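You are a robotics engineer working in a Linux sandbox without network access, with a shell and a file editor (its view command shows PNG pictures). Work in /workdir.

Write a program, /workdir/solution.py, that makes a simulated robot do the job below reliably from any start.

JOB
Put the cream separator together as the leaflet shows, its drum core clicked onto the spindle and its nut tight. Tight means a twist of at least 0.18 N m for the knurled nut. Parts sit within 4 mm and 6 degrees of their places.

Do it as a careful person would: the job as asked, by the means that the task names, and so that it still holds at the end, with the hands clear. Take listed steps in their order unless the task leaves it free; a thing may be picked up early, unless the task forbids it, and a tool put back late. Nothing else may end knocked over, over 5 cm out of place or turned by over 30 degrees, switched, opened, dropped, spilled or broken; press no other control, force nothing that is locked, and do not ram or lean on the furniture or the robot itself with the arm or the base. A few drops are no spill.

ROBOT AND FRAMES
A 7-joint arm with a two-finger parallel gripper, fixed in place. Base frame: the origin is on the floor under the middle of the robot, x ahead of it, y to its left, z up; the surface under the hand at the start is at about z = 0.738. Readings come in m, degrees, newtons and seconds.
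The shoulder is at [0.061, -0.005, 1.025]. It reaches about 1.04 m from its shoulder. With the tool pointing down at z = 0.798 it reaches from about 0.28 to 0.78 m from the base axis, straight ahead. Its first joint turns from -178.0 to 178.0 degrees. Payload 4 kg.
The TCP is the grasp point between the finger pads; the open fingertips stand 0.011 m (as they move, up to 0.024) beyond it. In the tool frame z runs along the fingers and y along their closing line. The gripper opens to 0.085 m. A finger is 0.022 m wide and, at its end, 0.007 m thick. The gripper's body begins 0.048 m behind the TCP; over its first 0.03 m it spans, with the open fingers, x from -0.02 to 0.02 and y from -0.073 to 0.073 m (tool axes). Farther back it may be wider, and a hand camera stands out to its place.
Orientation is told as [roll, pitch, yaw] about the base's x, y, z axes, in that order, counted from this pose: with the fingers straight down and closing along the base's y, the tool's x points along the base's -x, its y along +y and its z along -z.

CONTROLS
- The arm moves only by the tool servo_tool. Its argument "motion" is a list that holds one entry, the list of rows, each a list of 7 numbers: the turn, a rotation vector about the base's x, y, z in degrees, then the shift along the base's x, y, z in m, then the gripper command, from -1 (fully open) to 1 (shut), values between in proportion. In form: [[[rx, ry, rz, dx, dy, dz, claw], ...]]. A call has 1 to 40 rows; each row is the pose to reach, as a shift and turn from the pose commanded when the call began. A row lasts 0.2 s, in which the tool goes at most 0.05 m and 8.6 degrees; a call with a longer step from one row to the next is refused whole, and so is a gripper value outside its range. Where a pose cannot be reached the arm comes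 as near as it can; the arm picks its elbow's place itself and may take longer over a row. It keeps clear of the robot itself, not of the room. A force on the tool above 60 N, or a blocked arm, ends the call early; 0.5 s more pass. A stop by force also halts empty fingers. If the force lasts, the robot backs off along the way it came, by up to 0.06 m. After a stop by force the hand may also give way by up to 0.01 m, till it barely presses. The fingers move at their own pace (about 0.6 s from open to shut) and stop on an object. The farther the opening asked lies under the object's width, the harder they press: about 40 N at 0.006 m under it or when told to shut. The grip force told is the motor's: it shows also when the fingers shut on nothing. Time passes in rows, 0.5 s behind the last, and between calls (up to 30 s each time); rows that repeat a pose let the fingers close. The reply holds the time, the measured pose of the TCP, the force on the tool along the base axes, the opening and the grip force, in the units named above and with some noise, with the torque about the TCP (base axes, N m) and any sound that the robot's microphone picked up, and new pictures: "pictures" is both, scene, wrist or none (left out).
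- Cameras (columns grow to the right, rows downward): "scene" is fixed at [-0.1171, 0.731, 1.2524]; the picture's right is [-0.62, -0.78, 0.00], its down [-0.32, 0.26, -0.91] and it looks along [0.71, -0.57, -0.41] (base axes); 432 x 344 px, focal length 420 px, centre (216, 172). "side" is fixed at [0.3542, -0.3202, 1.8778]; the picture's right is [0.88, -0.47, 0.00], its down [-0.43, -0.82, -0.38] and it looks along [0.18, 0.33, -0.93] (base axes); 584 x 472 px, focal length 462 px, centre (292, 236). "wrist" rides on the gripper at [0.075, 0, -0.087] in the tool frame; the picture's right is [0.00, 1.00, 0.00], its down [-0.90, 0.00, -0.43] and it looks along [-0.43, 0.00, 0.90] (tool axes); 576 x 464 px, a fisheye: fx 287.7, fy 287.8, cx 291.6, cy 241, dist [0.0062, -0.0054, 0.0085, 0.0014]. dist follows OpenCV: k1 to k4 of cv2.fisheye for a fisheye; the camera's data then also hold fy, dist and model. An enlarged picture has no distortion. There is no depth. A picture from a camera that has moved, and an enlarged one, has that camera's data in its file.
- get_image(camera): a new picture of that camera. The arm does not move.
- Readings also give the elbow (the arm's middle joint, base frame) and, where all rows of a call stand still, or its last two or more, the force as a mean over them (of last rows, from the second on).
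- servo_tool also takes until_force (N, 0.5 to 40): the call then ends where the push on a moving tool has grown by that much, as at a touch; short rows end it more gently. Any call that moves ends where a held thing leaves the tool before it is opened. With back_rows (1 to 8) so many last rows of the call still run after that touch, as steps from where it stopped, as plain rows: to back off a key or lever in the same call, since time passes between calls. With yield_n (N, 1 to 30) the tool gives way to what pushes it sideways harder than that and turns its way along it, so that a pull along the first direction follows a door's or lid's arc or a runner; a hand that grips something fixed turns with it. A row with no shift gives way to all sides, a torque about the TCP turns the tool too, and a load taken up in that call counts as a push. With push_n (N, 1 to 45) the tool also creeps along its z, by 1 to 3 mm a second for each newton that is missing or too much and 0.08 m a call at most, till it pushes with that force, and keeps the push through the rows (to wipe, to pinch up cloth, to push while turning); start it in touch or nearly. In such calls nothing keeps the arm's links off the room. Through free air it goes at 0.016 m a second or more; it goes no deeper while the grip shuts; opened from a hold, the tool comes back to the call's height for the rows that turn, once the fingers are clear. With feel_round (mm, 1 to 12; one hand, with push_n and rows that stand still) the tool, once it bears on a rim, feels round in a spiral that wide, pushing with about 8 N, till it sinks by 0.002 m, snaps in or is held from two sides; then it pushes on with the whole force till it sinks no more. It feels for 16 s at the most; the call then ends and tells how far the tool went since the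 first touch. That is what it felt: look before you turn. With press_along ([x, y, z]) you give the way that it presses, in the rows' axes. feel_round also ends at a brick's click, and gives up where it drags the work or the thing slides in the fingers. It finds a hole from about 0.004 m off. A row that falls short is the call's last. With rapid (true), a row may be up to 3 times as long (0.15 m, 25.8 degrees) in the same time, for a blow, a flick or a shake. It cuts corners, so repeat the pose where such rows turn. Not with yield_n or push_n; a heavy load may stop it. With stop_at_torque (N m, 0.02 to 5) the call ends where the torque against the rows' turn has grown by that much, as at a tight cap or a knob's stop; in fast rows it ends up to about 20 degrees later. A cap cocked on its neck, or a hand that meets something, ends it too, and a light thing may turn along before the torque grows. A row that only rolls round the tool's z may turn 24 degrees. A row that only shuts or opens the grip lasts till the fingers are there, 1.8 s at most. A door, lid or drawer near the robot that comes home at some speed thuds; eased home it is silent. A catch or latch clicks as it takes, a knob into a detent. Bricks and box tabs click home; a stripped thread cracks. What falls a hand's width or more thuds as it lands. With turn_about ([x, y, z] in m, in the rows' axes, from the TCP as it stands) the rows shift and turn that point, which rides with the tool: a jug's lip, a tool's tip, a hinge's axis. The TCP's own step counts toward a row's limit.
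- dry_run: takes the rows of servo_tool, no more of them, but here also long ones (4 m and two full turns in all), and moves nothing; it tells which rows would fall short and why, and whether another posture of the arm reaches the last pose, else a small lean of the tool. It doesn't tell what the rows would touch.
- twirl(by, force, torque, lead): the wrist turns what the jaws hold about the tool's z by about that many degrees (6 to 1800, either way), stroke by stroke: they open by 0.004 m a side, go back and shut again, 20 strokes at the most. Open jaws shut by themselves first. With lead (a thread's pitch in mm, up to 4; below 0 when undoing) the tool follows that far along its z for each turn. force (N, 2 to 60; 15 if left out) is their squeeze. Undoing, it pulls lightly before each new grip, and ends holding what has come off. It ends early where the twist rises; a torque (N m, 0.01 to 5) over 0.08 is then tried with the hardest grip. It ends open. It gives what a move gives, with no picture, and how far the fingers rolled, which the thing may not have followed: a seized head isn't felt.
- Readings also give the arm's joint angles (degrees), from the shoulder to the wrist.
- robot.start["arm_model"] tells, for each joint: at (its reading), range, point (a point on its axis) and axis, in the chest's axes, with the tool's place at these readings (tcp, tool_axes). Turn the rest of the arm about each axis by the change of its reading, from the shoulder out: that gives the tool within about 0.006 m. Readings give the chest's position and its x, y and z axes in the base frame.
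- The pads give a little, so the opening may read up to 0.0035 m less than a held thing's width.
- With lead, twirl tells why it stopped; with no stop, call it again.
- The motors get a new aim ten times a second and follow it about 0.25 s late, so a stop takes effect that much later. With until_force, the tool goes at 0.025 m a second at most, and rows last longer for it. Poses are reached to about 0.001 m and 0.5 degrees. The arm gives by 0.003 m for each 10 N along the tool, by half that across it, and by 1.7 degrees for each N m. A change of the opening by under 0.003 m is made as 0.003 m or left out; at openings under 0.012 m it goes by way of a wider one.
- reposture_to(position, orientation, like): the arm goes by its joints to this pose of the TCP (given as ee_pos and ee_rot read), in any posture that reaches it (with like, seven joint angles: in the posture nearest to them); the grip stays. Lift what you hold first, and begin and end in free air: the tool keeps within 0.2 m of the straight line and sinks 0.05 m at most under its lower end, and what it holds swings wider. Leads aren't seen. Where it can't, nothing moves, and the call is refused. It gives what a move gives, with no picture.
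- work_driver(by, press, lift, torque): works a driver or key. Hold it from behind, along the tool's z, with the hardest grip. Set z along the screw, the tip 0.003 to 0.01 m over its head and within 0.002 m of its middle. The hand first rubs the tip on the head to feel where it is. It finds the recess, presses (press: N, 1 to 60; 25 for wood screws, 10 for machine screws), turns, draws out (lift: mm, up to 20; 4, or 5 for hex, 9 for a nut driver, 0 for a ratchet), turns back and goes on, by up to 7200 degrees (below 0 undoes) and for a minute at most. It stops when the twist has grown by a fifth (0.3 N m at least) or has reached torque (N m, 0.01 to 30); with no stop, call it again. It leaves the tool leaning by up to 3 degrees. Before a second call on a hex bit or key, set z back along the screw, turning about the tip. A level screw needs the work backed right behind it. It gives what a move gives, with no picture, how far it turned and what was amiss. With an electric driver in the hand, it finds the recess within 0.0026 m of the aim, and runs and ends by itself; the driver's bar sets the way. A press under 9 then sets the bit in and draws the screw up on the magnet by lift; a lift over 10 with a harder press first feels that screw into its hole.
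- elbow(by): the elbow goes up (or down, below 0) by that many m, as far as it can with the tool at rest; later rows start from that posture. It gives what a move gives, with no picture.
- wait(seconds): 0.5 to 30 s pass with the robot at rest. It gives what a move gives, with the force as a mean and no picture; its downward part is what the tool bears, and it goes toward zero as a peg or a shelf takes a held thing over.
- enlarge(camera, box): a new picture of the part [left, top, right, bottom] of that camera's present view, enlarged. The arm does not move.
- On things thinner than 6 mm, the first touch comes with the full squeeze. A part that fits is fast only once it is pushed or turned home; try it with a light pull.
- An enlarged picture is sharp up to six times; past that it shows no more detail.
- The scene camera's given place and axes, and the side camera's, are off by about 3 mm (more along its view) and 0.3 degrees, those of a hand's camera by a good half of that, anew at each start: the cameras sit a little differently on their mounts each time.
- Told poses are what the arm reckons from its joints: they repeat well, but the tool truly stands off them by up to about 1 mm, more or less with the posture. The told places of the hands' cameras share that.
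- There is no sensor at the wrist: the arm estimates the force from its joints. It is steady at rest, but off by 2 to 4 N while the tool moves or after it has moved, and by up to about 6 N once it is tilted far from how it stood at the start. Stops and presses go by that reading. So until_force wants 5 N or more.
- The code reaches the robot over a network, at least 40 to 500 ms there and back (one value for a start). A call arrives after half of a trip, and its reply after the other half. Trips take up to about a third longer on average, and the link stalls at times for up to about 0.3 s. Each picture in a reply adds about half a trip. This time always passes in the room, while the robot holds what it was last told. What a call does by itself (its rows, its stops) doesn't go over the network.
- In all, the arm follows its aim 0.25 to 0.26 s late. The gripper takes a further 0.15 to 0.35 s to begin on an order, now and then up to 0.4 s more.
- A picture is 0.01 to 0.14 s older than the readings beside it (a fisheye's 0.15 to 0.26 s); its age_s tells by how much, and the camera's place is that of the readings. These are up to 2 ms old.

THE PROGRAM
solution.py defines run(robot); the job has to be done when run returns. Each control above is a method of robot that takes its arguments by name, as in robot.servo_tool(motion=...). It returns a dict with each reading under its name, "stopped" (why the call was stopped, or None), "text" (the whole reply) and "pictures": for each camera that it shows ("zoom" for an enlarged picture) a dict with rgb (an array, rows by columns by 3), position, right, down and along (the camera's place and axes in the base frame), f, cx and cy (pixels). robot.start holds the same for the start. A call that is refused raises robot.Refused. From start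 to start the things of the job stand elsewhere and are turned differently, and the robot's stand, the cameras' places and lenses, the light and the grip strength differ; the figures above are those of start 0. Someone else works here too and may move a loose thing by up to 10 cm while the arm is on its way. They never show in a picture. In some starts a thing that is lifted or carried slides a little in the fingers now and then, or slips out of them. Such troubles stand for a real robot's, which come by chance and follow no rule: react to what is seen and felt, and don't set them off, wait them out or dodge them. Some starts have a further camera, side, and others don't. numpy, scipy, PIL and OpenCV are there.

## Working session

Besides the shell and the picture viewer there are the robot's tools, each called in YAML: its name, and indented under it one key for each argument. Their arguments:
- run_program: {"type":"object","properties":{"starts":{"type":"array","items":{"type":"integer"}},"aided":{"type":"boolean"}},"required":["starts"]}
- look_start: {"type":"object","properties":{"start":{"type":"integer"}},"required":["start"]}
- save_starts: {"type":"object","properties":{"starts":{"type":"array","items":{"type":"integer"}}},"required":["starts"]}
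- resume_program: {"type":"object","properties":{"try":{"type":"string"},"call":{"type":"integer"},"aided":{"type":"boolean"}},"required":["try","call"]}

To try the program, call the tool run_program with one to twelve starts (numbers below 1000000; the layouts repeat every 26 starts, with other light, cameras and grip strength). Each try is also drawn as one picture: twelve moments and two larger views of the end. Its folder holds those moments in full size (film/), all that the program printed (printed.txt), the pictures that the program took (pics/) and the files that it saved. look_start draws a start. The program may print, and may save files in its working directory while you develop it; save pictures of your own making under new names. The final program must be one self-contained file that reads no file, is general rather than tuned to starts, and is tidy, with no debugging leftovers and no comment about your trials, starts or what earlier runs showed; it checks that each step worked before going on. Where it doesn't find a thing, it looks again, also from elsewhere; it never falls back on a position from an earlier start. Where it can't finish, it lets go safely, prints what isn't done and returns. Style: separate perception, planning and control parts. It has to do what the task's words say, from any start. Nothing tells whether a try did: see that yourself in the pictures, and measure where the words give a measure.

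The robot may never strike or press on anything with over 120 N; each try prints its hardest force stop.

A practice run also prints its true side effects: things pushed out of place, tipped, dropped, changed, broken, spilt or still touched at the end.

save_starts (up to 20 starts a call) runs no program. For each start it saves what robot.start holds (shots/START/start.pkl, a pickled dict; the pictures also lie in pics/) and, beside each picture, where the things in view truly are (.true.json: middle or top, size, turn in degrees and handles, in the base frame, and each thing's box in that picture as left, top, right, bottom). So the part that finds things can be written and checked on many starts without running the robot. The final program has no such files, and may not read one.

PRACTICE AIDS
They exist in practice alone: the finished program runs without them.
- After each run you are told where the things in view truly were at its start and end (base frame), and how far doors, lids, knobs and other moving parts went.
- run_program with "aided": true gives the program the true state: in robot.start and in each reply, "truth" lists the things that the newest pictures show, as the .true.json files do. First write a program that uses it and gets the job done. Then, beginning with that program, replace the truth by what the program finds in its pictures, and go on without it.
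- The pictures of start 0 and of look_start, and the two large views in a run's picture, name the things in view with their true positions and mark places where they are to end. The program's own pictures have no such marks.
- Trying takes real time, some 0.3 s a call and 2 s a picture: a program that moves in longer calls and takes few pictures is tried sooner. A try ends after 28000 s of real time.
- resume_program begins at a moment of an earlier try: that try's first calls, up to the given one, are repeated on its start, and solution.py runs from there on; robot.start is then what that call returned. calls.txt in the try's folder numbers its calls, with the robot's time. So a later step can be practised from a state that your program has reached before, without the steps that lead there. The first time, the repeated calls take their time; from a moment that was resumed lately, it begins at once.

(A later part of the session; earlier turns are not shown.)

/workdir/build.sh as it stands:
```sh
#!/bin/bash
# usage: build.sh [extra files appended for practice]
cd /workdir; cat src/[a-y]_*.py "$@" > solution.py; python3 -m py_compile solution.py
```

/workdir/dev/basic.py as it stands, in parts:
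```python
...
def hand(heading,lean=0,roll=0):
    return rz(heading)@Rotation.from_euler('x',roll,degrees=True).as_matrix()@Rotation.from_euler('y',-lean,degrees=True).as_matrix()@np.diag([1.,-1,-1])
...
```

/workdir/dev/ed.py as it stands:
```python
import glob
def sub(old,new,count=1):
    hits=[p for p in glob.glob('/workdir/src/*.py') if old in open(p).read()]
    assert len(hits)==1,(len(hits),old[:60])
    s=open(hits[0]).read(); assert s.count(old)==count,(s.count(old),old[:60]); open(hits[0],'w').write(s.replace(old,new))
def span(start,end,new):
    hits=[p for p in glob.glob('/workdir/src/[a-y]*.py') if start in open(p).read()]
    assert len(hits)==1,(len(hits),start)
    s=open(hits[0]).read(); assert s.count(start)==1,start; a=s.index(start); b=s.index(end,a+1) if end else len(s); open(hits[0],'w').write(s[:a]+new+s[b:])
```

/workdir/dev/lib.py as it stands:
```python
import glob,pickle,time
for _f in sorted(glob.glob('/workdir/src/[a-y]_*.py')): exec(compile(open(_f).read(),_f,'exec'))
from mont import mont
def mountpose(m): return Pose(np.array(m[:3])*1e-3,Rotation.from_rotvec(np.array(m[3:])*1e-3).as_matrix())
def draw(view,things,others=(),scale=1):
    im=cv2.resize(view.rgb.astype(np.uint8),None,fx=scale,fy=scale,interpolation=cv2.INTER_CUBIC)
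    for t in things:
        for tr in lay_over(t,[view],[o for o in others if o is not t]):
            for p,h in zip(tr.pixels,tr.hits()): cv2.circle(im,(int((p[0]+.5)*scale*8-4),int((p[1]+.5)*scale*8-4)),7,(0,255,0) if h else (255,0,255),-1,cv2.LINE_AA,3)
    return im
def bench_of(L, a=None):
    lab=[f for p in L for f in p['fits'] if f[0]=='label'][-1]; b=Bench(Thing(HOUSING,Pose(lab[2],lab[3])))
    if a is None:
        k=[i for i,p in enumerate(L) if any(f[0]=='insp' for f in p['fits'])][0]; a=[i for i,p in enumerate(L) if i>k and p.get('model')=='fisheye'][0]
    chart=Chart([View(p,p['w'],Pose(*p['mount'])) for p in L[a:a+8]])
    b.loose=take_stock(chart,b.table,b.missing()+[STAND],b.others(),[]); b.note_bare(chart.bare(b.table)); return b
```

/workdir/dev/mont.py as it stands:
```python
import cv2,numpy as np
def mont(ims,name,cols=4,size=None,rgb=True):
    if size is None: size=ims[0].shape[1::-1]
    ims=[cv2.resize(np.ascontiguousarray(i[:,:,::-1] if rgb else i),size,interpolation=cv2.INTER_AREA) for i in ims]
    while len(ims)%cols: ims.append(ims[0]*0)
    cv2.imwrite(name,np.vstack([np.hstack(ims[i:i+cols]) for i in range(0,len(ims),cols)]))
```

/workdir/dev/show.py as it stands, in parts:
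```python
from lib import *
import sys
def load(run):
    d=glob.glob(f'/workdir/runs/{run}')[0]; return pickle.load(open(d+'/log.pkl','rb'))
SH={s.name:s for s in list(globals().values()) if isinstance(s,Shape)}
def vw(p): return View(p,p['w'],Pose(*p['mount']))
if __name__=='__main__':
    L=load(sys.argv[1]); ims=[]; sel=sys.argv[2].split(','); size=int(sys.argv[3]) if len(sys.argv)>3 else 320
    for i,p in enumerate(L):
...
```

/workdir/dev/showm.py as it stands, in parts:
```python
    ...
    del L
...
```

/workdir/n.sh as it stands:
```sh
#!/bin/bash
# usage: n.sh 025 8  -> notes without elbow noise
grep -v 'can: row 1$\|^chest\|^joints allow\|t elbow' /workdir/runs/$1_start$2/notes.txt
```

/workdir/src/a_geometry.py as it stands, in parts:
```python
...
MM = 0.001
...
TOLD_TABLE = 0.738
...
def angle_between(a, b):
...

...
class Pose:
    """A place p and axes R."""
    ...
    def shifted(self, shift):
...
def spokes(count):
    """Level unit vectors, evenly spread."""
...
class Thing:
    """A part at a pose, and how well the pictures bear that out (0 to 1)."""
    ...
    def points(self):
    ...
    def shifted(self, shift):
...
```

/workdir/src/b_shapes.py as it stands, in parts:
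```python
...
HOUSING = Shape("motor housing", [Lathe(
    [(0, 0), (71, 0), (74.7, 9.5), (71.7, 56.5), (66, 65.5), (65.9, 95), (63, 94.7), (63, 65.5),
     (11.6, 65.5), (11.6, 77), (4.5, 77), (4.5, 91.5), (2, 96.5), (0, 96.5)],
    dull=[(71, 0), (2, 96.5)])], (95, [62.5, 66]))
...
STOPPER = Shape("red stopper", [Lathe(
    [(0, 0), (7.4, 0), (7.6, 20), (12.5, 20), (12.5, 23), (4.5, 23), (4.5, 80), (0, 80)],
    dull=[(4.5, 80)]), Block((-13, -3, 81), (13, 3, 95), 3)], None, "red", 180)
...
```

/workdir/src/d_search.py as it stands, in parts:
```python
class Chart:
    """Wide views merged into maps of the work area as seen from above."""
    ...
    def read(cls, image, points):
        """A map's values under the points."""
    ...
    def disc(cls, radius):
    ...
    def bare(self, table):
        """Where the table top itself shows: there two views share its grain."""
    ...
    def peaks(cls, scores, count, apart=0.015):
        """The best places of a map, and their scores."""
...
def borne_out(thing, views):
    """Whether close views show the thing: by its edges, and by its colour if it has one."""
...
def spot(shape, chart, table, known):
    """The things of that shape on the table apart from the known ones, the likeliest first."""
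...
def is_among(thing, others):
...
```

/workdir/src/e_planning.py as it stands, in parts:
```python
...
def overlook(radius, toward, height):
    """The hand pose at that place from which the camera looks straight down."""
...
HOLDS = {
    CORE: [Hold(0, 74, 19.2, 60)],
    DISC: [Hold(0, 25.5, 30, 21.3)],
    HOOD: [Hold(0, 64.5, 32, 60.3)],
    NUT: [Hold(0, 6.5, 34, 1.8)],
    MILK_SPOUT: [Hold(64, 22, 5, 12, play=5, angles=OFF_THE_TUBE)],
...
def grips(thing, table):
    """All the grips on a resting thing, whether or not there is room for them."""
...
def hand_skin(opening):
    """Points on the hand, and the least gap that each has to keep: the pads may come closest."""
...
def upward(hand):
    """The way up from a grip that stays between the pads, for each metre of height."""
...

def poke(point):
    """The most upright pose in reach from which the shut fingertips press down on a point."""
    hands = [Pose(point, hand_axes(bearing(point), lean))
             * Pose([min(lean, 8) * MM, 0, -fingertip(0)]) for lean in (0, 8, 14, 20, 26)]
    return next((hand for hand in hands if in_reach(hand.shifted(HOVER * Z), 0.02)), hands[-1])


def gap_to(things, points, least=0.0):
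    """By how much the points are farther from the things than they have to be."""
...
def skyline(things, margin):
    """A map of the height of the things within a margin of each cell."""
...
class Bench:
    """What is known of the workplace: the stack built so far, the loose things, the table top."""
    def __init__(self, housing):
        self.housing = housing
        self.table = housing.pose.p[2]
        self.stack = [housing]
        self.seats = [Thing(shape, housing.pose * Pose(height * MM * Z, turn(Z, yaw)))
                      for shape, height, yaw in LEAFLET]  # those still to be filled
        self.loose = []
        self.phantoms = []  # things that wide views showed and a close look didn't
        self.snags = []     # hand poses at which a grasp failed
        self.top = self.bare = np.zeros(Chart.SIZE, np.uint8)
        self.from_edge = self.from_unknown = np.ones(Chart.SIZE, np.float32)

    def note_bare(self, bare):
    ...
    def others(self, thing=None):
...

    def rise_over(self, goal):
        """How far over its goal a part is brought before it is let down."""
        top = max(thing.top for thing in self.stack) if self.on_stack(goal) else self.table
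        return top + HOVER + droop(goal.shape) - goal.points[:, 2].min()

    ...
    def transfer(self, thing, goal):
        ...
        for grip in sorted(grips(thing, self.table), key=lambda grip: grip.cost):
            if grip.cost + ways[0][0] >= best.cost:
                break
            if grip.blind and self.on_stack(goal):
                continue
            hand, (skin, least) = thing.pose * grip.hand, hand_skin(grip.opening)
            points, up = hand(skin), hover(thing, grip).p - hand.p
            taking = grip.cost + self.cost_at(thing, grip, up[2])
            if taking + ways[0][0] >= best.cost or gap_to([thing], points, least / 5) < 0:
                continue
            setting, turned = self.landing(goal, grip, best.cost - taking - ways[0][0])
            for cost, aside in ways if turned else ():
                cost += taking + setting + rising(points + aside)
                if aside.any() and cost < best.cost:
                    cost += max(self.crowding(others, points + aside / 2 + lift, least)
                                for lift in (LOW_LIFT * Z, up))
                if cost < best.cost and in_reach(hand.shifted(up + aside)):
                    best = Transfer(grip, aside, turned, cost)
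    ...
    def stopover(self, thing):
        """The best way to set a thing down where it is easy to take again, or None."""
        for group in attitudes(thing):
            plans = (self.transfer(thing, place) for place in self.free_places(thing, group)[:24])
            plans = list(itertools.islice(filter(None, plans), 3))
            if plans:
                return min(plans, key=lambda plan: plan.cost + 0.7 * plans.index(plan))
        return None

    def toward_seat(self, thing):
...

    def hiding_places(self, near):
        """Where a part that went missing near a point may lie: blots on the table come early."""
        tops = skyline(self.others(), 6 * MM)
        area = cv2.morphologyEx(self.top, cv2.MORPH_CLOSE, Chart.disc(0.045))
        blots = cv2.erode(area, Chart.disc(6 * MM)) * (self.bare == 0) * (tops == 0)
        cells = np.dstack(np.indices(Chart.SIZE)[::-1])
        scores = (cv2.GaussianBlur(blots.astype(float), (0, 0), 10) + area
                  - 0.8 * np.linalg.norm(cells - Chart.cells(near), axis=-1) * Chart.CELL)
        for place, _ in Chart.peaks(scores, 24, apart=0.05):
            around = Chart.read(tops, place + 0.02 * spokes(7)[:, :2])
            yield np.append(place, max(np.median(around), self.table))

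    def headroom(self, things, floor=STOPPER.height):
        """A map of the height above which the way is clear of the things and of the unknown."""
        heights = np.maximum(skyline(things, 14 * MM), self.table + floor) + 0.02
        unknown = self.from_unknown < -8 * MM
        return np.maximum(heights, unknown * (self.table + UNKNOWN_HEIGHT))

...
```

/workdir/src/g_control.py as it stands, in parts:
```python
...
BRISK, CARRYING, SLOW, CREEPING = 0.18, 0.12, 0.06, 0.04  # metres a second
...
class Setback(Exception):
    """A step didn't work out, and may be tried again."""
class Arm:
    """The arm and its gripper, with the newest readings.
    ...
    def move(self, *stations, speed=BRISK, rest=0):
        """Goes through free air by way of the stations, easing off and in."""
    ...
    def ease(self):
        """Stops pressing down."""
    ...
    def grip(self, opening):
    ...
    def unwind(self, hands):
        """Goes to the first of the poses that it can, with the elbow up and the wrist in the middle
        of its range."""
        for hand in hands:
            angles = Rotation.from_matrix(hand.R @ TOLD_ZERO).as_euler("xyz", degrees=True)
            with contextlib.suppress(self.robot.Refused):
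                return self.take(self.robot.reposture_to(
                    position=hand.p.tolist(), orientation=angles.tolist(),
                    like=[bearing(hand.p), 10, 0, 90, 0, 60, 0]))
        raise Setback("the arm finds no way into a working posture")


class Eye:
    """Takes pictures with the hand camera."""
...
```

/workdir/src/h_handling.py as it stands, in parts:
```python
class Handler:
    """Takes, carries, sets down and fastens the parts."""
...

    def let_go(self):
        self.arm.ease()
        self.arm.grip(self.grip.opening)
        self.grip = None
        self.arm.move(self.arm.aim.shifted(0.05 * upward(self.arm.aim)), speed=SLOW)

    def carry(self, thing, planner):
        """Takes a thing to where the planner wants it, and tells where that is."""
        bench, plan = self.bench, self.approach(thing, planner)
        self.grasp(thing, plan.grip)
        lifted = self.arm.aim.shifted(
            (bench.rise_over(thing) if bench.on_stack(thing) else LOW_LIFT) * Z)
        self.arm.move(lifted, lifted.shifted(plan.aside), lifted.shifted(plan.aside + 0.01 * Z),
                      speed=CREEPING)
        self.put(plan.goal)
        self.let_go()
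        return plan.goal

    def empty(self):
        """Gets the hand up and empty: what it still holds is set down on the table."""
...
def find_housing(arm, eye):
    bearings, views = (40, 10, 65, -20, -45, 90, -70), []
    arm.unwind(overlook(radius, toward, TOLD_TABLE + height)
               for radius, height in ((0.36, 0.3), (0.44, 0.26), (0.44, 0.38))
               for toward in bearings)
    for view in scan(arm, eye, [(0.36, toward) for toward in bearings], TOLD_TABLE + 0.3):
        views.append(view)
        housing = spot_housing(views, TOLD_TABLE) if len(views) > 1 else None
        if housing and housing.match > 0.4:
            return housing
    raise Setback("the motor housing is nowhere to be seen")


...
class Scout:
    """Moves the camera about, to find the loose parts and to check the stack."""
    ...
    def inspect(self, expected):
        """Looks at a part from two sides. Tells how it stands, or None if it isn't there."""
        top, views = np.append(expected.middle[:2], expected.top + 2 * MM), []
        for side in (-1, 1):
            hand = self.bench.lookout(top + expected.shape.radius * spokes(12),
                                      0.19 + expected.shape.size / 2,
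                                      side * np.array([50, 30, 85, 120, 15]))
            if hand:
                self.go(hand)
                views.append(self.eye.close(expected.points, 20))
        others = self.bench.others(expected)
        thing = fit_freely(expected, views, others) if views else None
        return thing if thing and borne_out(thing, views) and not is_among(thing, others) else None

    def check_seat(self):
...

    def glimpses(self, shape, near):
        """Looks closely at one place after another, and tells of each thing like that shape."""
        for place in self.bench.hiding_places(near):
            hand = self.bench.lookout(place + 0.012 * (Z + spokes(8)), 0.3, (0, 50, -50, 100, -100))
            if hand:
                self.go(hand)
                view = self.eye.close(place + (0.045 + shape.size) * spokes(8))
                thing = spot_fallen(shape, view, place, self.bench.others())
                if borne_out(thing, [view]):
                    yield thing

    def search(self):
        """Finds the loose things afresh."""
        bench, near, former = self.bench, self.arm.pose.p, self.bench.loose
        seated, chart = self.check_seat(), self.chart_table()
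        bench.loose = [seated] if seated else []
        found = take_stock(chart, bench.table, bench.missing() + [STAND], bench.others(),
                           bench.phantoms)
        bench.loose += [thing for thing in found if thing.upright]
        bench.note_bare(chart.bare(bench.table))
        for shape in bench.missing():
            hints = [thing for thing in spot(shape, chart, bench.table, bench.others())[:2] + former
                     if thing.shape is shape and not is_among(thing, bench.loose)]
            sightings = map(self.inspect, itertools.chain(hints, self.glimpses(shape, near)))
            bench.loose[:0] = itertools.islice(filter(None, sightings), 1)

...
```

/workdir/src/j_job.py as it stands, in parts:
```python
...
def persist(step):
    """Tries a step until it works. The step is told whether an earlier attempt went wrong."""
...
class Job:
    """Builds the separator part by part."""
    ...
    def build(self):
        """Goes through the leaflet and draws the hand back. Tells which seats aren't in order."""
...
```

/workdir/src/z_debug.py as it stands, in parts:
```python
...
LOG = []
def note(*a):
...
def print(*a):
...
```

View /workdir/my/t.jpg

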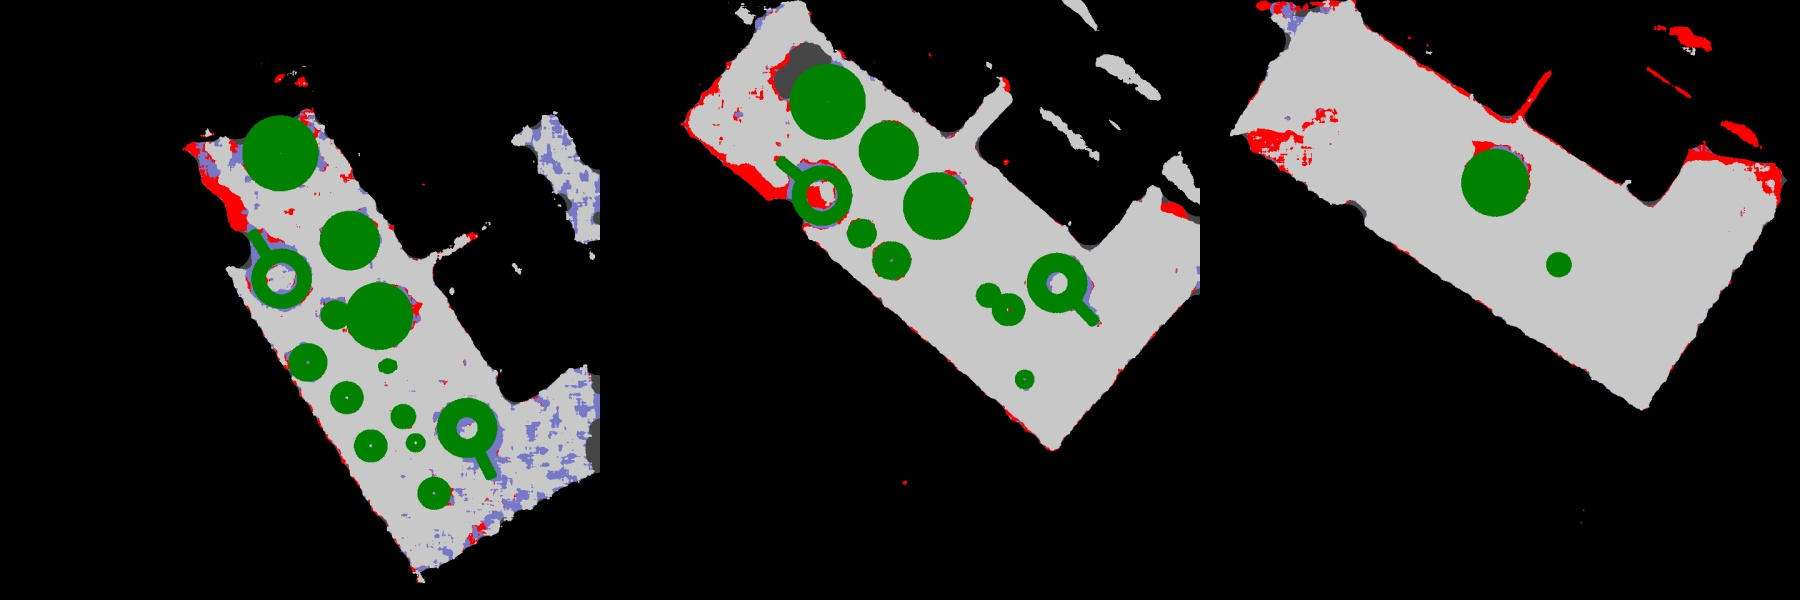

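```bash
cd /workdir/dev && cat > _e.py <<'E'
from ed import *
span('    def hiding_places(self, near):','    def headroom(','''    def hiding_places(self):
        """Where a missing part may lie, the likeliest first: on blots on the table and on other
        things, and near the place where a part last fell."""
        tops = skyline(self.others(), 6 * MM)
        area = cv2.morphologyEx(self.top, cv2.MORPH_CLOSE, Chart.disc(0.045))
        blots = cv2.erode(area, Chart.disc(9 * MM)) * (self.bare == 0) * (tops == 0)
        blots, covered = (cv2.GaussianBlur(mask * 1.0, (0, 0), 8) for mask in (blots, tops > 0))
        cells = np.dstack(np.indices(Chart.SIZE)[::-1])
        apart = np.linalg.norm(cells - Chart.cells(self.last_fall), axis=-1) * Chart.CELL
        scores = np.maximum(np.tanh(2.5 * blots), 0.65 * covered) + 2 * area - 1.8 * apart
        for place, _ in Chart.peaks(scores, 20, apart=0.05):
            around = Chart.read(tops, place + 0.02 * spokes(7)[:, :2])
            yield np.append(place, max(np.median(around), self.table))

''')
sub('''        self.snags = []     # hand poses at which a grasp failed
''','''        self.snags = []     # hand poses at which a grasp failed
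        self.last_fall = housing.middle
''')
sub('def glimpses(self, shape, near):','def glimpses(self, shape):')
sub('self.bench.hiding_places(near)','self.bench.hiding_places()')
sub('bench, near, former = self.bench, self.arm.pose.p, self.bench.loose','bench, former = self.bench, self.bench.loose')
sub('self.glimpses(shape, near)','self.glimpses(shape)')
sub('''            self.let_go()
        self.grip = None
''','''            self.let_go()
        elif self.grip:
            self.bench.last_fall, self.grip = self.grip.load(arm.pose).middle, None
''')
sub('''        """Goes to the first of the poses that it can, with the elbow up and the wrist in the middle
        of its range."""''','''        """Goes to the first of the poses that it can, if any, with the elbow up and the wrist in
        the middle of its range."""''')
sub('''        raise Setback("the arm finds no way into a working posture")
''','''        return None
''')
sub('''    arm.unwind(overlook(radius, toward, TOLD_TABLE + height)
               for radius, height in ((0.36, 0.3), (0.44, 0.26), (0.44, 0.38))
               for toward in bearings)
''','''    if not arm.unwind(overlook(radius, toward, TOLD_TABLE + height)
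                      for radius, height in ((0.36, 0.3), (0.44, 0.26), (0.44, 0.38))
                      for toward in bearings):
        raise Setback("the arm finds no way into a working posture")
''')
sub('''        return thing if thing and borne_out(thing, views) and not is_among(thing, others) else None
''','''        if thing is None or thing.points[:, 2].min() < self.bench.table - 6 * MM:
            return None
        return thing if borne_out(thing, views) and not is_among(thing, others) else None
''')
E
python3 _e.py; cd ..; ./build.sh; ./n.sh 036 33 | grep -v '^    t' | tail -8 | cut -c1-150; cd dev; python3 - <<'E'
from show import *
L=load('036_start33'); print([(i,f[0],round(f[4],2)) for i,p in enumerate(L) for f in p['fits']][-5:])
E
```

```text
  hunt drum core 187 [300.0 227.5 744.5] [386.1 192.8 748.2] tilt 138.23 m 0.67 cpu 2.16
  insp drum core 188 [3.7 3.2 3.2] tilt 145.19 yaw -0.86 m 0.38 cpu 0.47
  hunt drum core 190 [901.5 -192.5 744.5] [828.1 -185.5 718.6] tilt 164.75 m 0.74 cpu 2.12
  insp drum core 191 [1.5 -0.2 -6.1] tilt 166.13 yaw -0.28 m 0.86 cpu 0.33
stopover drum core tilt 166.13 None cpu 7.39
!! Setback: there is no way to take the drum core.
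!! Not done: drum core, cone disc, cone disc, cone disc, drum hood, knurled nut, milk spout, cream spout, float chamber, orange float, milk hopper, re
end cpu 311.64 pictures 193
[(188, 'insp', np.float64(0.38)), (189, 'insp', np.float64(0.38)), (190, 'hunt', 0.74), (191, 'insp', np.float64(0.86)), (192, 'insp', np.float64(0.86))]
```

```bash
cd /workdir/dev && python3 showm.py 400 fit 036s33:191,20,35 036s31:84; grep -n '' ../runs/036_start33/calls.txt | awk '$2>95 && $2<135' | cut -d: -f2 | tr '\n' ';'; ../n.sh 036 33 | grep -A4 DROP | cut -c1-60; grep ' 77[0-9]\.' ../runs/036_start31/calls.txt; ls /workdir/my
```

```text
47 96.3 s servo_tool;48 97.7 s servo_tool;49 99.5 s servo_tool;50 102.4 s servo_tool;51 103.8 s servo_tool;52 104.8 s servo_tool;53 106.0 s servo_tool;54 108.0 s servo_tool;55 108.9 s elbow;56 111.8 s servo_tool;57 111.9 s enlarge;58 112.8 s elbow;59 117.3 s servo_tool;60 117.4 s enlarge;61 119.9 s elbow;62 122.8 s servo_tool;63 123.7 s reposture_to;64 124.7 s servo_tool;65 124.7 s get_image;66 127.0 s servo_tool;67 127.0 s get_image;68 129.3 s servo_tool;69 129.3 s get_image;70 132.4 s servo_tool;71 132.5 s get_image;!! DROP drum core from 125 mm, 51 mm off the axis
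    t 103.80 n 1  p [650.9 60.4 953.9] err [0.2 0.2 0.3] F [
    t 104.80 n 2  p [650.8 60.4 953.7] err [0.1 0.2 0.1] F [
    t 106.00 n 1  p [650.8 60.4 953.7] err [0.1 0.2 0.1] F [
!! Setback: dropped.
334 770.5 s servo_tool
335 771.8 s servo_tool
336 773.8 s servo_tool
337 774.7 s elbow
338 778.0 s servo_tool
339 778.1 s enlarge
340 779.1 s elbow
drop.py
leaf.png
leaf0.png
m_scene0.jpg
m_scene1.jpg
m_scene2.jpg
m_side0.jpg
m_side1.jpg
m_side2.jpg
m_wrist0.jpg
m_wrist1.jpg
m_wrist2.jpg
obs_cone_disc.pkl
obs_cream_spout.pkl
obs_drum_core.pkl
obs_drum_hood.pkl
obs_float_chamber.pkl
obs_knurled_nut.pkl
obs_milk_hopper.pkl
obs_milk_spout.pkl
obs_orange_float.pkl
obs_red_stopper.pkl
obs_ss.pkl
parts0.jpg
parts1.jpg
peers.pkl
probe1.py
probe2.py
probe3.py
probe4.py
src_015
t.jpg
t2.jpg
```

View /workdir/my/t.jpg

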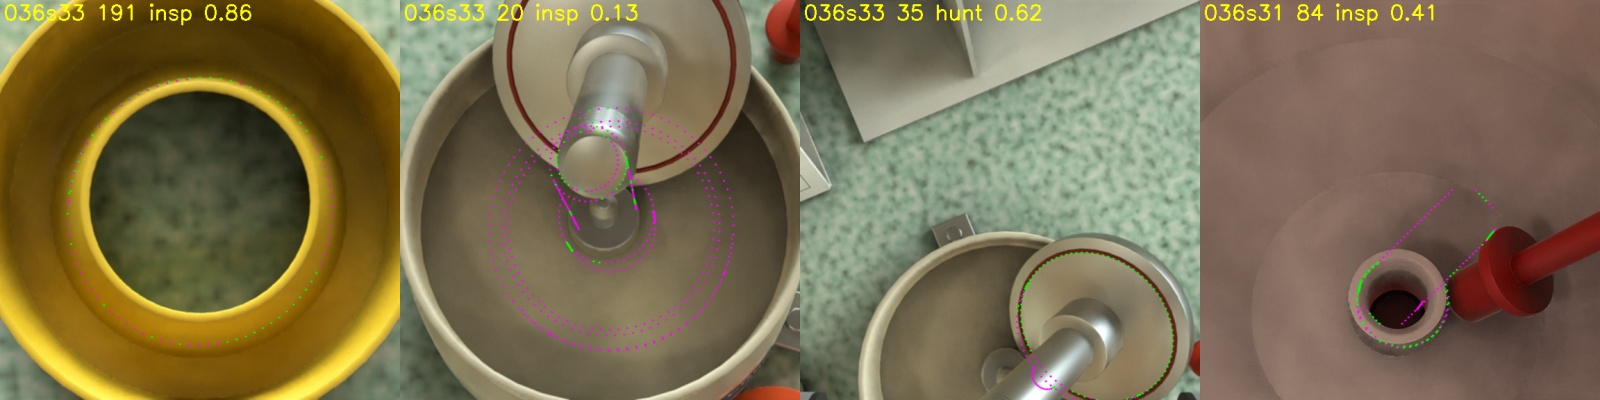

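```bash
cd /workdir && cat > dev/cont.py <<'E'
# usage: cont.py 036_start31 FILLED STEPS [fallx fally]  -> practice build that goes on from a resumed moment
from show import *
import os
L=load(sys.argv[1]); lab=[f for p in L for f in p['fits'] if f[0]=='label'][-1]; m=L[-1]['mount']
fall=[float(v)/1e3 for v in sys.argv[4:6]]+[0] if len(sys.argv)>4 else lab[2].tolist()
open('/workdir/my/cont.py','w').write(f'''

def run(robot):
    job = Job.__new__(Job); arm = job.arm = Arm(robot); eye = Eye(arm)
    eye.mount = Pose({m[0].tolist()}, np.array({m[1].tolist()}))
    bench = job.bench = Bench(Thing(HOUSING, Pose({lab[2].tolist()}, np.array({lab[3].tolist()}))))
    job.handler, job.scout = Handler(arm, eye, bench), Scout(arm, eye, bench)
    for _ in range({sys.argv[2]}): bench.stack.append(bench.seats.pop(0))
    bench.last_fall = np.array({fall})
    try:
        for _ in range({sys.argv[3]}):
            if bench.seats: persist(job.fit_next)
        print('steps done')
    except Setback: print('gave up')
    except Exception:
        import traceback; note(traceback.format_exc()); raise
    finally: _pk.dump(LOG, open('log.pkl', 'wb'))
MOST_SETBACKS = 3
''')
os.system('cd /workdir; ./build.sh src/z_debug.py my/cont.py')
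E
cd dev; python3 cont.py 036_start33 0 1 651 60
```

```text
(no output)
```

resume_program:
  try: "036_start33"
  call: 54

```text
start 33: the program crashed; ended at 108 s after 0 calls; force stops 0; side effects: none; picture: runs/037_start33/film.png
truly, at the start (base frame, m): cone disc middle [0.531, -0.105, 0.759], turned -56.0 degrees; cone disc middle [0.589, -0.222, 0.759], turned -68.0 degrees; cone disc middle [0.741, -0.334, 0.759], turned 3.0 degrees; drum hood middle [0.439, -0.022, 0.779], turned 52.0 degrees; milk spout middle [0.359, 0.207, 0.76], turned 122.0 degrees; cream spout middle [0.836, -0.209, 0.76], turned -63.0 degrees; float chamber middle [0.538, 0.272, 0.78], turned -46.0 degrees; orange float middle [0.505, 0.093, 0.757], turned -50.0 degrees; milk hopper middle [0.371, 0.482, 0.783], turned 8.0 degrees; red stopper middle [0.63, -0.029, 0.793], turned 9.0 degrees; drum core middle [0.721, -0.006, 0.791], turned -65.0 degrees; knurled nut middle [0.697, -0.213, 0.75], turned -105.0 degrees
truly, at the end (base frame, m): cone disc middle [0.531, -0.105, 0.759], turned -56.0 degrees; cone disc middle [0.589, -0.222, 0.759], turned -68.0 degrees; cone disc middle [0.741, -0.334, 0.759], turned 3.0 degrees; drum hood middle [0.439, -0.022, 0.779], turned 52.0 degrees; milk spout middle [0.359, 0.207, 0.76], turned 122.0 degrees; cream spout middle [0.836, -0.209, 0.76], turned -63.0 degrees; float chamber middle [0.538, 0.272, 0.78], turned -46.0 degrees; orange float middle [0.505, 0.093, 0.757], turned -50.0 degrees; milk hopper middle [0.371, 0.482, 0.783], turned 8.0 degrees; red stopper middle [0.63, -0.029, 0.793], turned 9.0 degrees; drum core middle [0.622, 0.078, 0.875], turned -61.0 degrees; knurled nut middle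 [0.697, -0.213, 0.75], turned -105.0 degrees; wiring chart middle [0.898, 0.085, 0.866], turned 122.0 degrees; separator leaflet middle [0.663, 0.444, 0.877], turned -58.0 degrees
Traceback (most recent call last):
  File "solution.py", line 2208, in run
    job = Job.__new__(Job); arm = job.arm = Arm(robot); eye = Eye(arm)
                                                              ~~~^^^^^
  File "solution.py", line 1710, in __init__
    self.lens = Lens(arm.robot.start["pictures"]["wrist"])
                     ~~~~~~~~~~~~~~~~~~~~~~~~~~~^^^^^^^^^
KeyError: 'wrist'
```

```bash
cd /workdir/dev && sed -i "s|^    job = Job.__new__(Job); arm|    robot.start['pictures'] = robot.get_image(camera='wrist')['pictures']\n    job = Job.__new__(Job); arm|" cont.py && python3 cont.py 036_start33 0 1 651 60
```

```text
(no output)
```

resume_program:
  try: "036_start33"
  call: 54

```text
start 33: the program ran to its end; ended at 292 s after 96 calls; force stops 0; side effects: none; picture: runs/038_start33/film.png
truly, at the start (base frame, m): cone disc middle [0.531, -0.105, 0.759], turned -56.0 degrees; cone disc middle [0.589, -0.222, 0.759], turned -68.0 degrees; cone disc middle [0.741, -0.334, 0.759], turned 3.0 degrees; drum hood middle [0.439, -0.022, 0.779], turned 52.0 degrees; milk spout middle [0.359, 0.207, 0.76], turned 122.0 degrees; cream spout middle [0.836, -0.209, 0.76], turned -63.0 degrees; float chamber middle [0.538, 0.272, 0.78], turned -46.0 degrees; orange float middle [0.505, 0.093, 0.757], turned -50.0 degrees; milk hopper middle [0.371, 0.482, 0.783], turned 8.0 degrees; red stopper middle [0.63, -0.029, 0.793], turned 9.0 degrees; drum core middle [0.721, -0.006, 0.791], turned -65.0 degrees; knurled nut middle [0.697, -0.213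, 0.75], turned -105.0 degrees
truly, at the end (base frame, m): cone disc middle [0.531, -0.105, 0.759], turned -56.0 degrees; cone disc middle [0.589, -0.222, 0.759], turned -68.0 degrees; cone disc middle [0.741, -0.334, 0.759], turned 3.0 degrees; drum hood middle [0.439, -0.022, 0.779], turned 52.0 degrees; milk spout middle [0.359, 0.207, 0.76], turned 122.0 degrees; cream spout middle [0.836, -0.209, 0.76], turned -63.0 degrees; float chamber middle [0.538, 0.272, 0.78], turned -46.0 degrees; orange float middle [0.505, 0.093, 0.757], turned -50.0 degrees; milk hopper middle [0.371, 0.482, 0.783], turned 8.0 degrees; red stopper middle [0.63, -0.029, 0.793], turned 9.0 degrees; drum core middle [0.609, 0.091, 0.869], turned -76.0 degrees; knurled nut middle [0.697, -0.213, 0.75], turned -105.0 degrees; wiring chart middle [0.898, 0.085, 0.866], turned 122.0 degrees
steps done
```

```bash
cd /workdir; ./n.sh 038 33 | grep -v '^    t' | cut -c1-150 | head -30; cd dev; python3 cont.py 036_start31 11 1 432 348
```

```text
  insp drum core 0 [-4.0 -0.1 -12.2] tilt 5.21 yaw -0.14 m 0.13 cpu 1.11
stock 2 hopper 372,481 0.56 spout 375,181 0.53 spout 823,-181 0.52 chamber 539,272 0.53 float 505,93 0.58 hood 438,-21 0.49 stand 667,-151 0.64 disc 5
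  insp drum core 10 [-0.4 -0.1 12.0] tilt 6.38 yaw 0.17 m 0.16 cpu 1.06
  insp drum core 12 [-6.1 -8.5 3.4] tilt 3.05 yaw 0.00 m 0.16 cpu 1.18
  hunt drum core 14 [651.0 61.0 839.2] [590.5 107.3 840.8] tilt 161.05 m 0.36 cpu 2.07
  hunt drum core 15 [687.0 127.0 744.5] [664.9 21.5 769.4] tilt 149.44 m 0.78 cpu 2.16
  insp drum core 16 [1.9 11.2 -5.3] tilt 143.31 yaw -0.22 m 0.28 cpu 0.35
  hunt drum core 18 [601.5 59.5 810.0] [571.9 91.5 858.6] tilt 157.06 m 0.38 cpu 2.05
  hunt drum core 19 [627.0 104.5 810.0] [621.5 77.1 874.8] tilt 39.51 m 0.84 cpu 2.42
  insp drum core 20 [-0.1 0.3 -0.2] tilt 39.61 yaw 0.04 m 0.90 cpu 0.16
plan drum core n 1 r0.56 tw-52 lean5 -> r0.56 tw-67 lean39 aside [0.0 0.0 0.0] cost 11.14 cpu 0.87
  seen 22 [0.4 0.1 0.0] 0.04 m 0.90
  held 23 [0.4 -0.3 0.1] [0.1 0.0 -0.1] m 0.85
  insp drum core 24 [-1.0 0.3 -0.4] tilt 0.23 yaw 0.00 m 0.91 cpu 0.18
  insp drum core 26 [0.1 0.2 -0.4] tilt 0.09 yaw -0.00 m 0.93 cpu 0.18
!! steps done
```

resume_program:
  try: "036_start31"
  call: 336

```text
start 31: the program ran to its end; ended at 936 s after 84 calls; force stops 0; side effects: none; picture: runs/039_start31/film.png
truly, at the start (base frame, m): cone disc middle [0.38, 0.197, 0.755], turned 150.0 degrees; cone disc middle [0.497, 0.168, 0.755], turned -44.0 degrees; cone disc middle [0.597, 0.04, 0.755], turned 37.0 degrees; drum hood middle [0.265, 0.271, 0.774], turned 94.0 degrees; milk spout middle [0.131, 0.414, 0.756], turned 146.0 degrees; cream spout middle [0.793, 0.136, 0.756], turned 48.0 degrees; float chamber middle [0.272, 0.546, 0.776], turned 141.0 degrees; orange float middle [0.293, 0.387, 0.753], turned -43.0 degrees; milk hopper middle [0.024, 0.66, 0.779], turned 38.0 degrees; red stopper middle [0.659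, 0.236, 0.789], turned -39.0 degrees; drum core middle [0.539, 0.331, 0.786], turned -101.0 degrees; knurled nut middle [0.619, 0.168, 0.746], turned -81.0 degrees
truly, at the end (base frame, m): cone disc middle [0.408, 0.411, 0.854], turned 176.0 degrees; cone disc middle [0.408, 0.411, 0.866], turned 9.0 degrees; cone disc middle [0.408, 0.411, 0.842], turned 92.0 degrees; drum hood middle [0.408, 0.411, 0.86], turned 90.0 degrees; milk spout middle [0.382, 0.428, 0.845], turned 146.0 degrees; cream spout middle [0.434, 0.392, 0.871], turned -34.0 degrees; float chamber middle [0.407, 0.411, 0.917], turned 77.0 degrees; orange float middle [0.408, 0.412, 0.931], turned -118.0 degrees; milk hopper middle [0.407, 0.412, 0.986], turned 22.0 degrees; red stopper middle [0.416, 0.363, 0.997], turned 11.0 degrees; drum core middle [0.408, 0.411, 0.864], turned -75.0 degrees; knurled nut middle [0.408, 0.411, 0.901], turned -48.0 degrees
truly, parts that move: cherry stoner lever turns from 0 (shut) to 74 (open) degrees: -0 at the start, -0 to -0 on the way, -0 at the end
Setback: the arm fell short.
Setback: the arm fell short.
Setback: the arm fell short.
gave up
```

```bash
cd /workdir; ./n.sh 039 31 | grep -v '^    t' | cut -c1-170 | head -40
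```

```text
  insp red stopper 0 [-4.0 2.8 -11.7] tilt 9.89 yaw -6.18 m 0.28 cpu 1.69
stock 2 stand 560,215 0.68 cpu 4.23
  SHORT [79.2 15.5 -37.0 132.0 59.9 27.8 -85.5]  row 10 (row 10: the arm would meet the robot's body; short by 0.034 m and 1.0 degrees)
!! Setback: the arm fell short.
  insp red stopper 10 [-2.9 0.7 -12.2] tilt 8.45 yaw -7.55 m 0.28 cpu 1.53
stock 12 stand 560,214 0.66 cpu 3.87
  SHORT [86.3 17.1 -23.2 126.8 52.2 26.0 -76.1]  row 10 (row 10: the arm would meet the robot's body; short by 0.011 m and 0.0 degrees)
!! Setback: the arm fell short.
  insp red stopper 20 [-2.4 1.6 -10.1] tilt 1.15 yaw 34.50 m 0.28 cpu 1.60
stock 22 stand 560,214 0.67 cpu 4.11
  SHORT [79.3 21.6 -43.4 125.6 62.1 33.8 -86.7]  row 10 (row 10: the arm would meet the robot's body; short by 0.007 m and 0.0 degrees)
!! Setback: the arm fell short.
!! gave up
```

```bash
cd /workdir/dev && cat > _e.py <<'E'
from ed import *
sub('''            hints = [thing for thing in spot(shape, chart, bench.table, bench.others())[:2] + former
                     if thing.shape is shape and not is_among(thing, bench.loose)]
''','''            faint = list(filter(bench.over_table, spot(shape, chart, bench.table, bench.others())))
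            hints = [thing for thing in faint[:2] + former
                     if thing.shape is shape and not is_among(thing, bench.loose)]
''')
sub('''    def rise_over(self, goal):''','''    def over_table(self, thing):
        return Chart.read(self.from_edge, thing.middle) > -thing.shape.size

    def rise_over(self, goal):''')
E
python3 _e.py; python3 cont.py 036_start31 11 1 432 348
```

```text
(no output)
```

resume_program:
  try: "036_start31"
  call: 336

```text
start 31: the program ran to its end; ended at 1024 s after 123 calls; force stops 0; side effects: none; picture: runs/040_start31/film.png
truly, at the start (base frame, m): cone disc middle [0.38, 0.197, 0.755], turned 150.0 degrees; cone disc middle [0.497, 0.168, 0.755], turned -44.0 degrees; cone disc middle [0.597, 0.04, 0.755], turned 37.0 degrees; drum hood middle [0.265, 0.271, 0.774], turned 94.0 degrees; milk spout middle [0.131, 0.414, 0.756], turned 146.0 degrees; cream spout middle [0.793, 0.136, 0.756], turned 48.0 degrees; float chamber middle [0.272, 0.546, 0.776], turned 141.0 degrees; orange float middle [0.293, 0.387, 0.753], turned -43.0 degrees; milk hopper middle [0.024, 0.66, 0.779], turned 38.0 degrees; red stopper middle [0.659, 0.236, 0.789], turned -39.0 degrees; drum core middle [0.539, 0.331, 0.786], turned -101.0 degrees; knurled nut middle [0.619, 0.168, 0.746], turned -81.0 degrees
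truly, at the end (base frame, m): milk spout middle [0.382, 0.428, 0.845], turned 146.0 degrees; cream spout middle [0.434, 0.392, 0.871], turned -34.0 degrees; float chamber middle [0.408, 0.411, 0.917], turned 77.0 degrees; orange float middle [0.408, 0.412, 0.931], turned -118.0 degrees; milk hopper middle [0.411, 0.414, 0.99], turned 36.0 degrees; red stopper middle [0.431, 0.415, 0.977], turned -164.0 degrees
truly, parts that move: cherry stoner lever turns from 0 (shut) to 74 (open) degrees: -0 at the start, -0 to -0 on the way, -0 at the end
Setback: the red stopper doesn't sit as it should.
Setback: the arm fell short.
Setback: the arm fell short.
gave up
```

```bash
cd /workdir; ./n.sh 040 31 | grep -v '^    t' | cut -c1-170 | head -40
```

```text
  insp red stopper 0 [4.4 -1.8 4.4] tilt 12.84 yaw -5.45 m 0.36 cpu 1.48
stock 2 stand 560,215 0.67 cpu 3.84
  hunt red stopper 10 [430.5 352.0 992.5] [414.4 378.6 975.9] tilt 20.24 m 0.41 cpu 5.03
  hunt red stopper 11 [459.0 392.5 975.6] [416.4 362.9 994.7] tilt 40.25 m 0.82 cpu 5.02
  insp red stopper 12 [-0.8 -0.9 2.7] tilt 39.73 yaw -0.02 m 0.91 cpu 0.68
  tube 14 0.19 m 0.60
  tube 15 -0.29 m 0.33
  insp milk hopper 16 [-1.0 1.4 -0.3] tilt 0.12 yaw -0.00 m 0.92 cpu 0.13
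plan red stopper n 12 r0.50 tw-114 lean22 -> r0.53 tw22 lean59 aside [0.0 0.0 0.0] cost 8.57 cpu 0.57
  seen 18 [-0.4 0.1 0.0] 0.02 m 0.95
  held 19 [2.5 -0.0 0.8] [0.7 1.1 -0.6] m 0.98
  insp red stopper 20 [3.2 3.9 -2.8] tilt 0.43 yaw -39.55 m 0.45 cpu 1.53
!! Setback: the red stopper doesn't sit as it should.
  insp red stopper 22 [4.2 2.6 4.0] tilt 0.56 yaw -39.64 m 0.37 cpu 1.49
stock 24 stand 560,214 0.64 cpu 4.09
  SHORT [86.5 17.2 -22.8 127.3 55.4 26.4 -81.6]  row 11 (row 11: the arm would meet the robot's body; short by 0.032 m and 1.0 degrees)
!! Setback: the arm fell short.
  insp red stopper 32 [3.0 4.3 -3.8] tilt 1.05 yaw -39.68 m 0.43 cpu 1.64
stock 34 stand 560,214 0.65 cpu 4.07
  SHORT [79.2 26.7 -52.8 124.5 69.4 45.6 -104.0]  row 11 (row 11: the arm would meet the robot's body; short by 0.021 m and 1.0 degrees)
!! Setback: the arm fell short.
!! gave up
```

```bash
cd /workdir; ./n.sh 040 31 | awk '/held 19/{f=1} f' | cut -c1-130 | head -9; ./n.sh 040 31 | grep -A1 SHORT | grep '^    t' | cut -c1-100; cd dev; python3 showm.py 400 fit 040s31:19,20,21,10; cat > _t.py <<'E'
from show import *
L=load('036_start31'); b=bench_of(L); L=load('040_start31')
b.stack+=b.seats[:11]
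chart=Chart([vw(p) for p in L[24:32]])
b.note_bare(chart.bare(b.table))
for t in spot(STOPPER,chart,b.table,b.stack): print(np.round(t.middle*1e3),round(t.match,2),round(t.pose.tilt),Chart.read(b.from_edge,t.middle))
E
python3 _t.py
```

```text
  held 19 [2.5 -0.0 0.8] [0.7 1.1 -0.6] m 0.98
    t 891.90 n 6  p [402.3 396.1 1095.8] err [-0.2 -0.1 -0.3] F [-2.0 -0.3 2.4] w 8.8  
    t 897.30 n 24 feel p [402.7 396.7 1029.1] err [0.2 0.5 2.2] F [-0.4 -0.4 5.8] w 8.8  
    t 898.10 n 1  p [402.7 396.7 1029.1] err [0.2 0.5 0.0] F [0.2 0.2 3.0] w 8.8  
    t 899.30 n 1  p [402.8 396.7 1029.0] err [0.3 0.5 -0.1] F [0.7 -0.1 2.6] w 19.6  
    t 901.50 n 8  p [402.9 396.3 1078.9] err [0.2 0.1 -0.2] F [-0.4 -1.1 2.8] w 19.6  
    t 907.60 n 16  p [315.4 410.7 1144.1] err [-0.5 -0.3 0.6] F [-0.7 -0.4 -0.1] w 84.8  
    t 913.20 n 19  p [423.6 320.4 1142.9] err [0.4 0.3 -0.6] F [1.5 1.1 2.6] w 84.8  
  insp red stopper 20 [3.2 3.9 -2.8] tilt 0.43 yaw -39.55 m 0.45 cpu 1.53
    t 967.30 n 22  p [25.1 412.8 897.8] err [315.4 -67.5 -0.7] F [-0.7 0.1 1.9] w 84.8  
    t 1024.10 n 19  p [-50.9 403.1 898.0] err [211.1 4.0 -0.5] F [-0.1 0.0 2.2] w 84.8  
[-299.  367.  751.] 0.25 93 -0.17010012
[-232.  376.  751.] 0.2 93 -0.122541875
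[-274.  360.  789.] 0.17 0 -0.15982564
[-283.  366.  751.] 0.16 93 -0.16166753
[-212.  367.  789.] 0.16 0 -0.12267214
[-249.  583.  751.] 0.12 93 -0.0656814
[-230.  609.  751.] 0.12 93 -0.0476814
[-211.  493.  751.] 0.1 93 -0.030562796
[-145.  395.  789.] 0.09 0 -0.06086744
[357. 708. 751.] 0.05 93 -0.07459769
[388. 706. 789.] 0.04 0 -0.09078373
[368. 687. 789.] 0.04 0 -0.06411164
[-115.  595.  789.] 0.03 0 0.05931629
[623. 990. 789.] 0.02 0 0.04888605
[540. 246. 751.] 0.01 93 0.1935721
```

View /workdir/my/t.jpg

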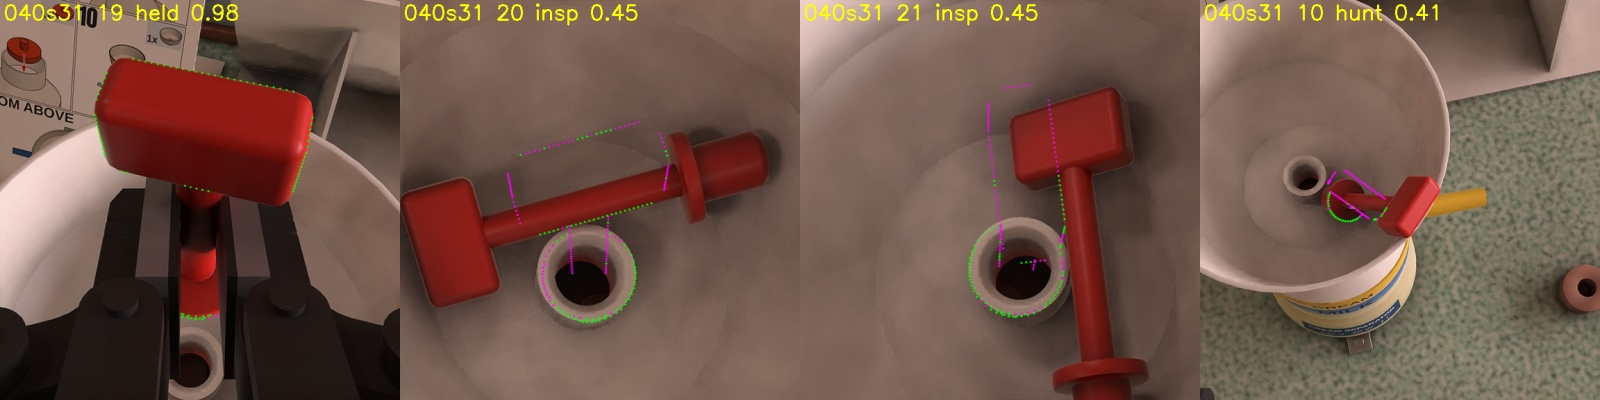

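```bash
cd /workdir/dev && cat > _e.py <<'E'
from ed import *
sub('''def poke(point):''','''def hooks(grip, hand):
    """Whether the opened fingers would catch on the part on their way up from a grip."""
    points = hand(hand_skin(grip.opening)[0])
    shaft = np.vstack([points + lift * upward(hand) for lift in np.arange(0.008, 0.05, 0.008)])
    return gap_to([grip.load(hand)], shaft) < 0


def poke(point):''')
sub('''            if taking + ways[0][0] >= best.cost or gap_to([thing], points, least / 5) < 0:
''','''            if (taking + ways[0][0] >= best.cost or gap_to([thing], points, least / 5) < 0
                    or hooks(grip, hand)):
''')
span('    def let_go(self):','    def carry(','''    def let_go(self):
        arm, grip, self.grip = self.arm, self.grip, None
        arm.ease()
        arm.grip(grip.opening)
        if hooks(grip, arm.aim):
            arm.move(arm.aim * Pose(-0.04 * Z), speed=CREEPING)
        arm.move(arm.aim.shifted(0.05 * upward(arm.aim)), speed=SLOW)

''')
sub('''            faint = list(filter(bench.over_table, spot(shape, chart, bench.table, bench.others())))
''','''            faint = [thing for thing in spot(shape, chart, bench.table, bench.others())
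                     if thing.match > 0.12 and Chart.read(bench.from_edge, thing.middle) > -0.015]
''')
sub('''    def over_table(self, thing):
        return Chart.read(self.from_edge, thing.middle) > -thing.shape.size

''','')
E
python3 _e.py; cat > _t.py <<'E'
from lib import *
for sh in HOLDS:
    t=Thing(sh,Pose([.6,0,.738])); c=Counter(); n=0
    for g in grips(t,.738):
        h=t.pose*g.hand; skin,least=hand_skin(g.opening)
        if gap_to([t],h(skin),least/5)<0: continue
        n+=1
        if hooks(g,h): c[(round(g.width*1e3),round(g.opening*1e3),round(angle_between(h.R[:,2],-Z)))]+=1
    print(sh.name,n,dict(c))
E
python3 _t.py
```

```text
drum core 720 {}
cone disc 720 {}
drum hood 720 {}
knurled nut 720 {}
milk spout 418 {}
cream spout 418 {}
float chamber 1152 {}
orange float 720 {}
milk hopper 528 {}
red stopper 120 {}
```

```bash
cd /workdir/dev && python3 cont.py 036_start31 11 1 432 348; grep ' 90[0-9]\.' ../runs/040_start31/calls.txt
```

```text
397 901.5 s servo_tool
398 902.5 s elbow
399 907.6 s servo_tool
400 907.7 s enlarge
401 908.7 s elbow
```

resume_program:
  try: "036_start31"
  call: 336

```text
start 31: the program ran to its end; ended at 1060 s after 127 calls; force stops 0; side effects: none; picture: runs/041_start31/film.png
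truly, at the start (base frame, m): cone disc middle [0.38, 0.197, 0.755], turned 150.0 degrees; cone disc middle [0.497, 0.168, 0.755], turned -44.0 degrees; cone disc middle [0.597, 0.04, 0.755], turned 37.0 degrees; drum hood middle [0.265, 0.271, 0.774], turned 94.0 degrees; milk spout middle [0.131, 0.414, 0.756], turned 146.0 degrees; cream spout middle [0.793, 0.136, 0.756], turned 48.0 degrees; float chamber middle [0.272, 0.546, 0.776], turned 141.0 degrees; orange float middle [0.293, 0.387, 0.753], turned -43.0 degrees; milk hopper middle [0.024, 0.66, 0.779], turned 38.0 degrees; red stopper middle [0.659, 0.236, 0.789], turned -39.0 degrees; drum core middle [0.539, 0.331, 0.786], turned -101.0 degrees; knurled nut middle [0.619, 0.168, 0.746], turned -81.0 degrees
truly, at the end (base frame, m): milk spout middle [0.382, 0.428, 0.845], turned 146.0 degrees; cream spout middle [0.434, 0.392, 0.871], turned -34.0 degrees; float chamber middle [0.407, 0.411, 0.917], turned 77.0 degrees; orange float middle [0.408, 0.412, 0.931], turned -118.0 degrees; milk hopper middle [0.407, 0.412, 0.986], turned 22.0 degrees; red stopper middle [0.416, 0.363, 0.997], turned 11.0 degrees
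Setback: there is no way to take the red stopper.
Setback: the arm fell short.
Setback: there is no way to take the red stopper.
gave up
```

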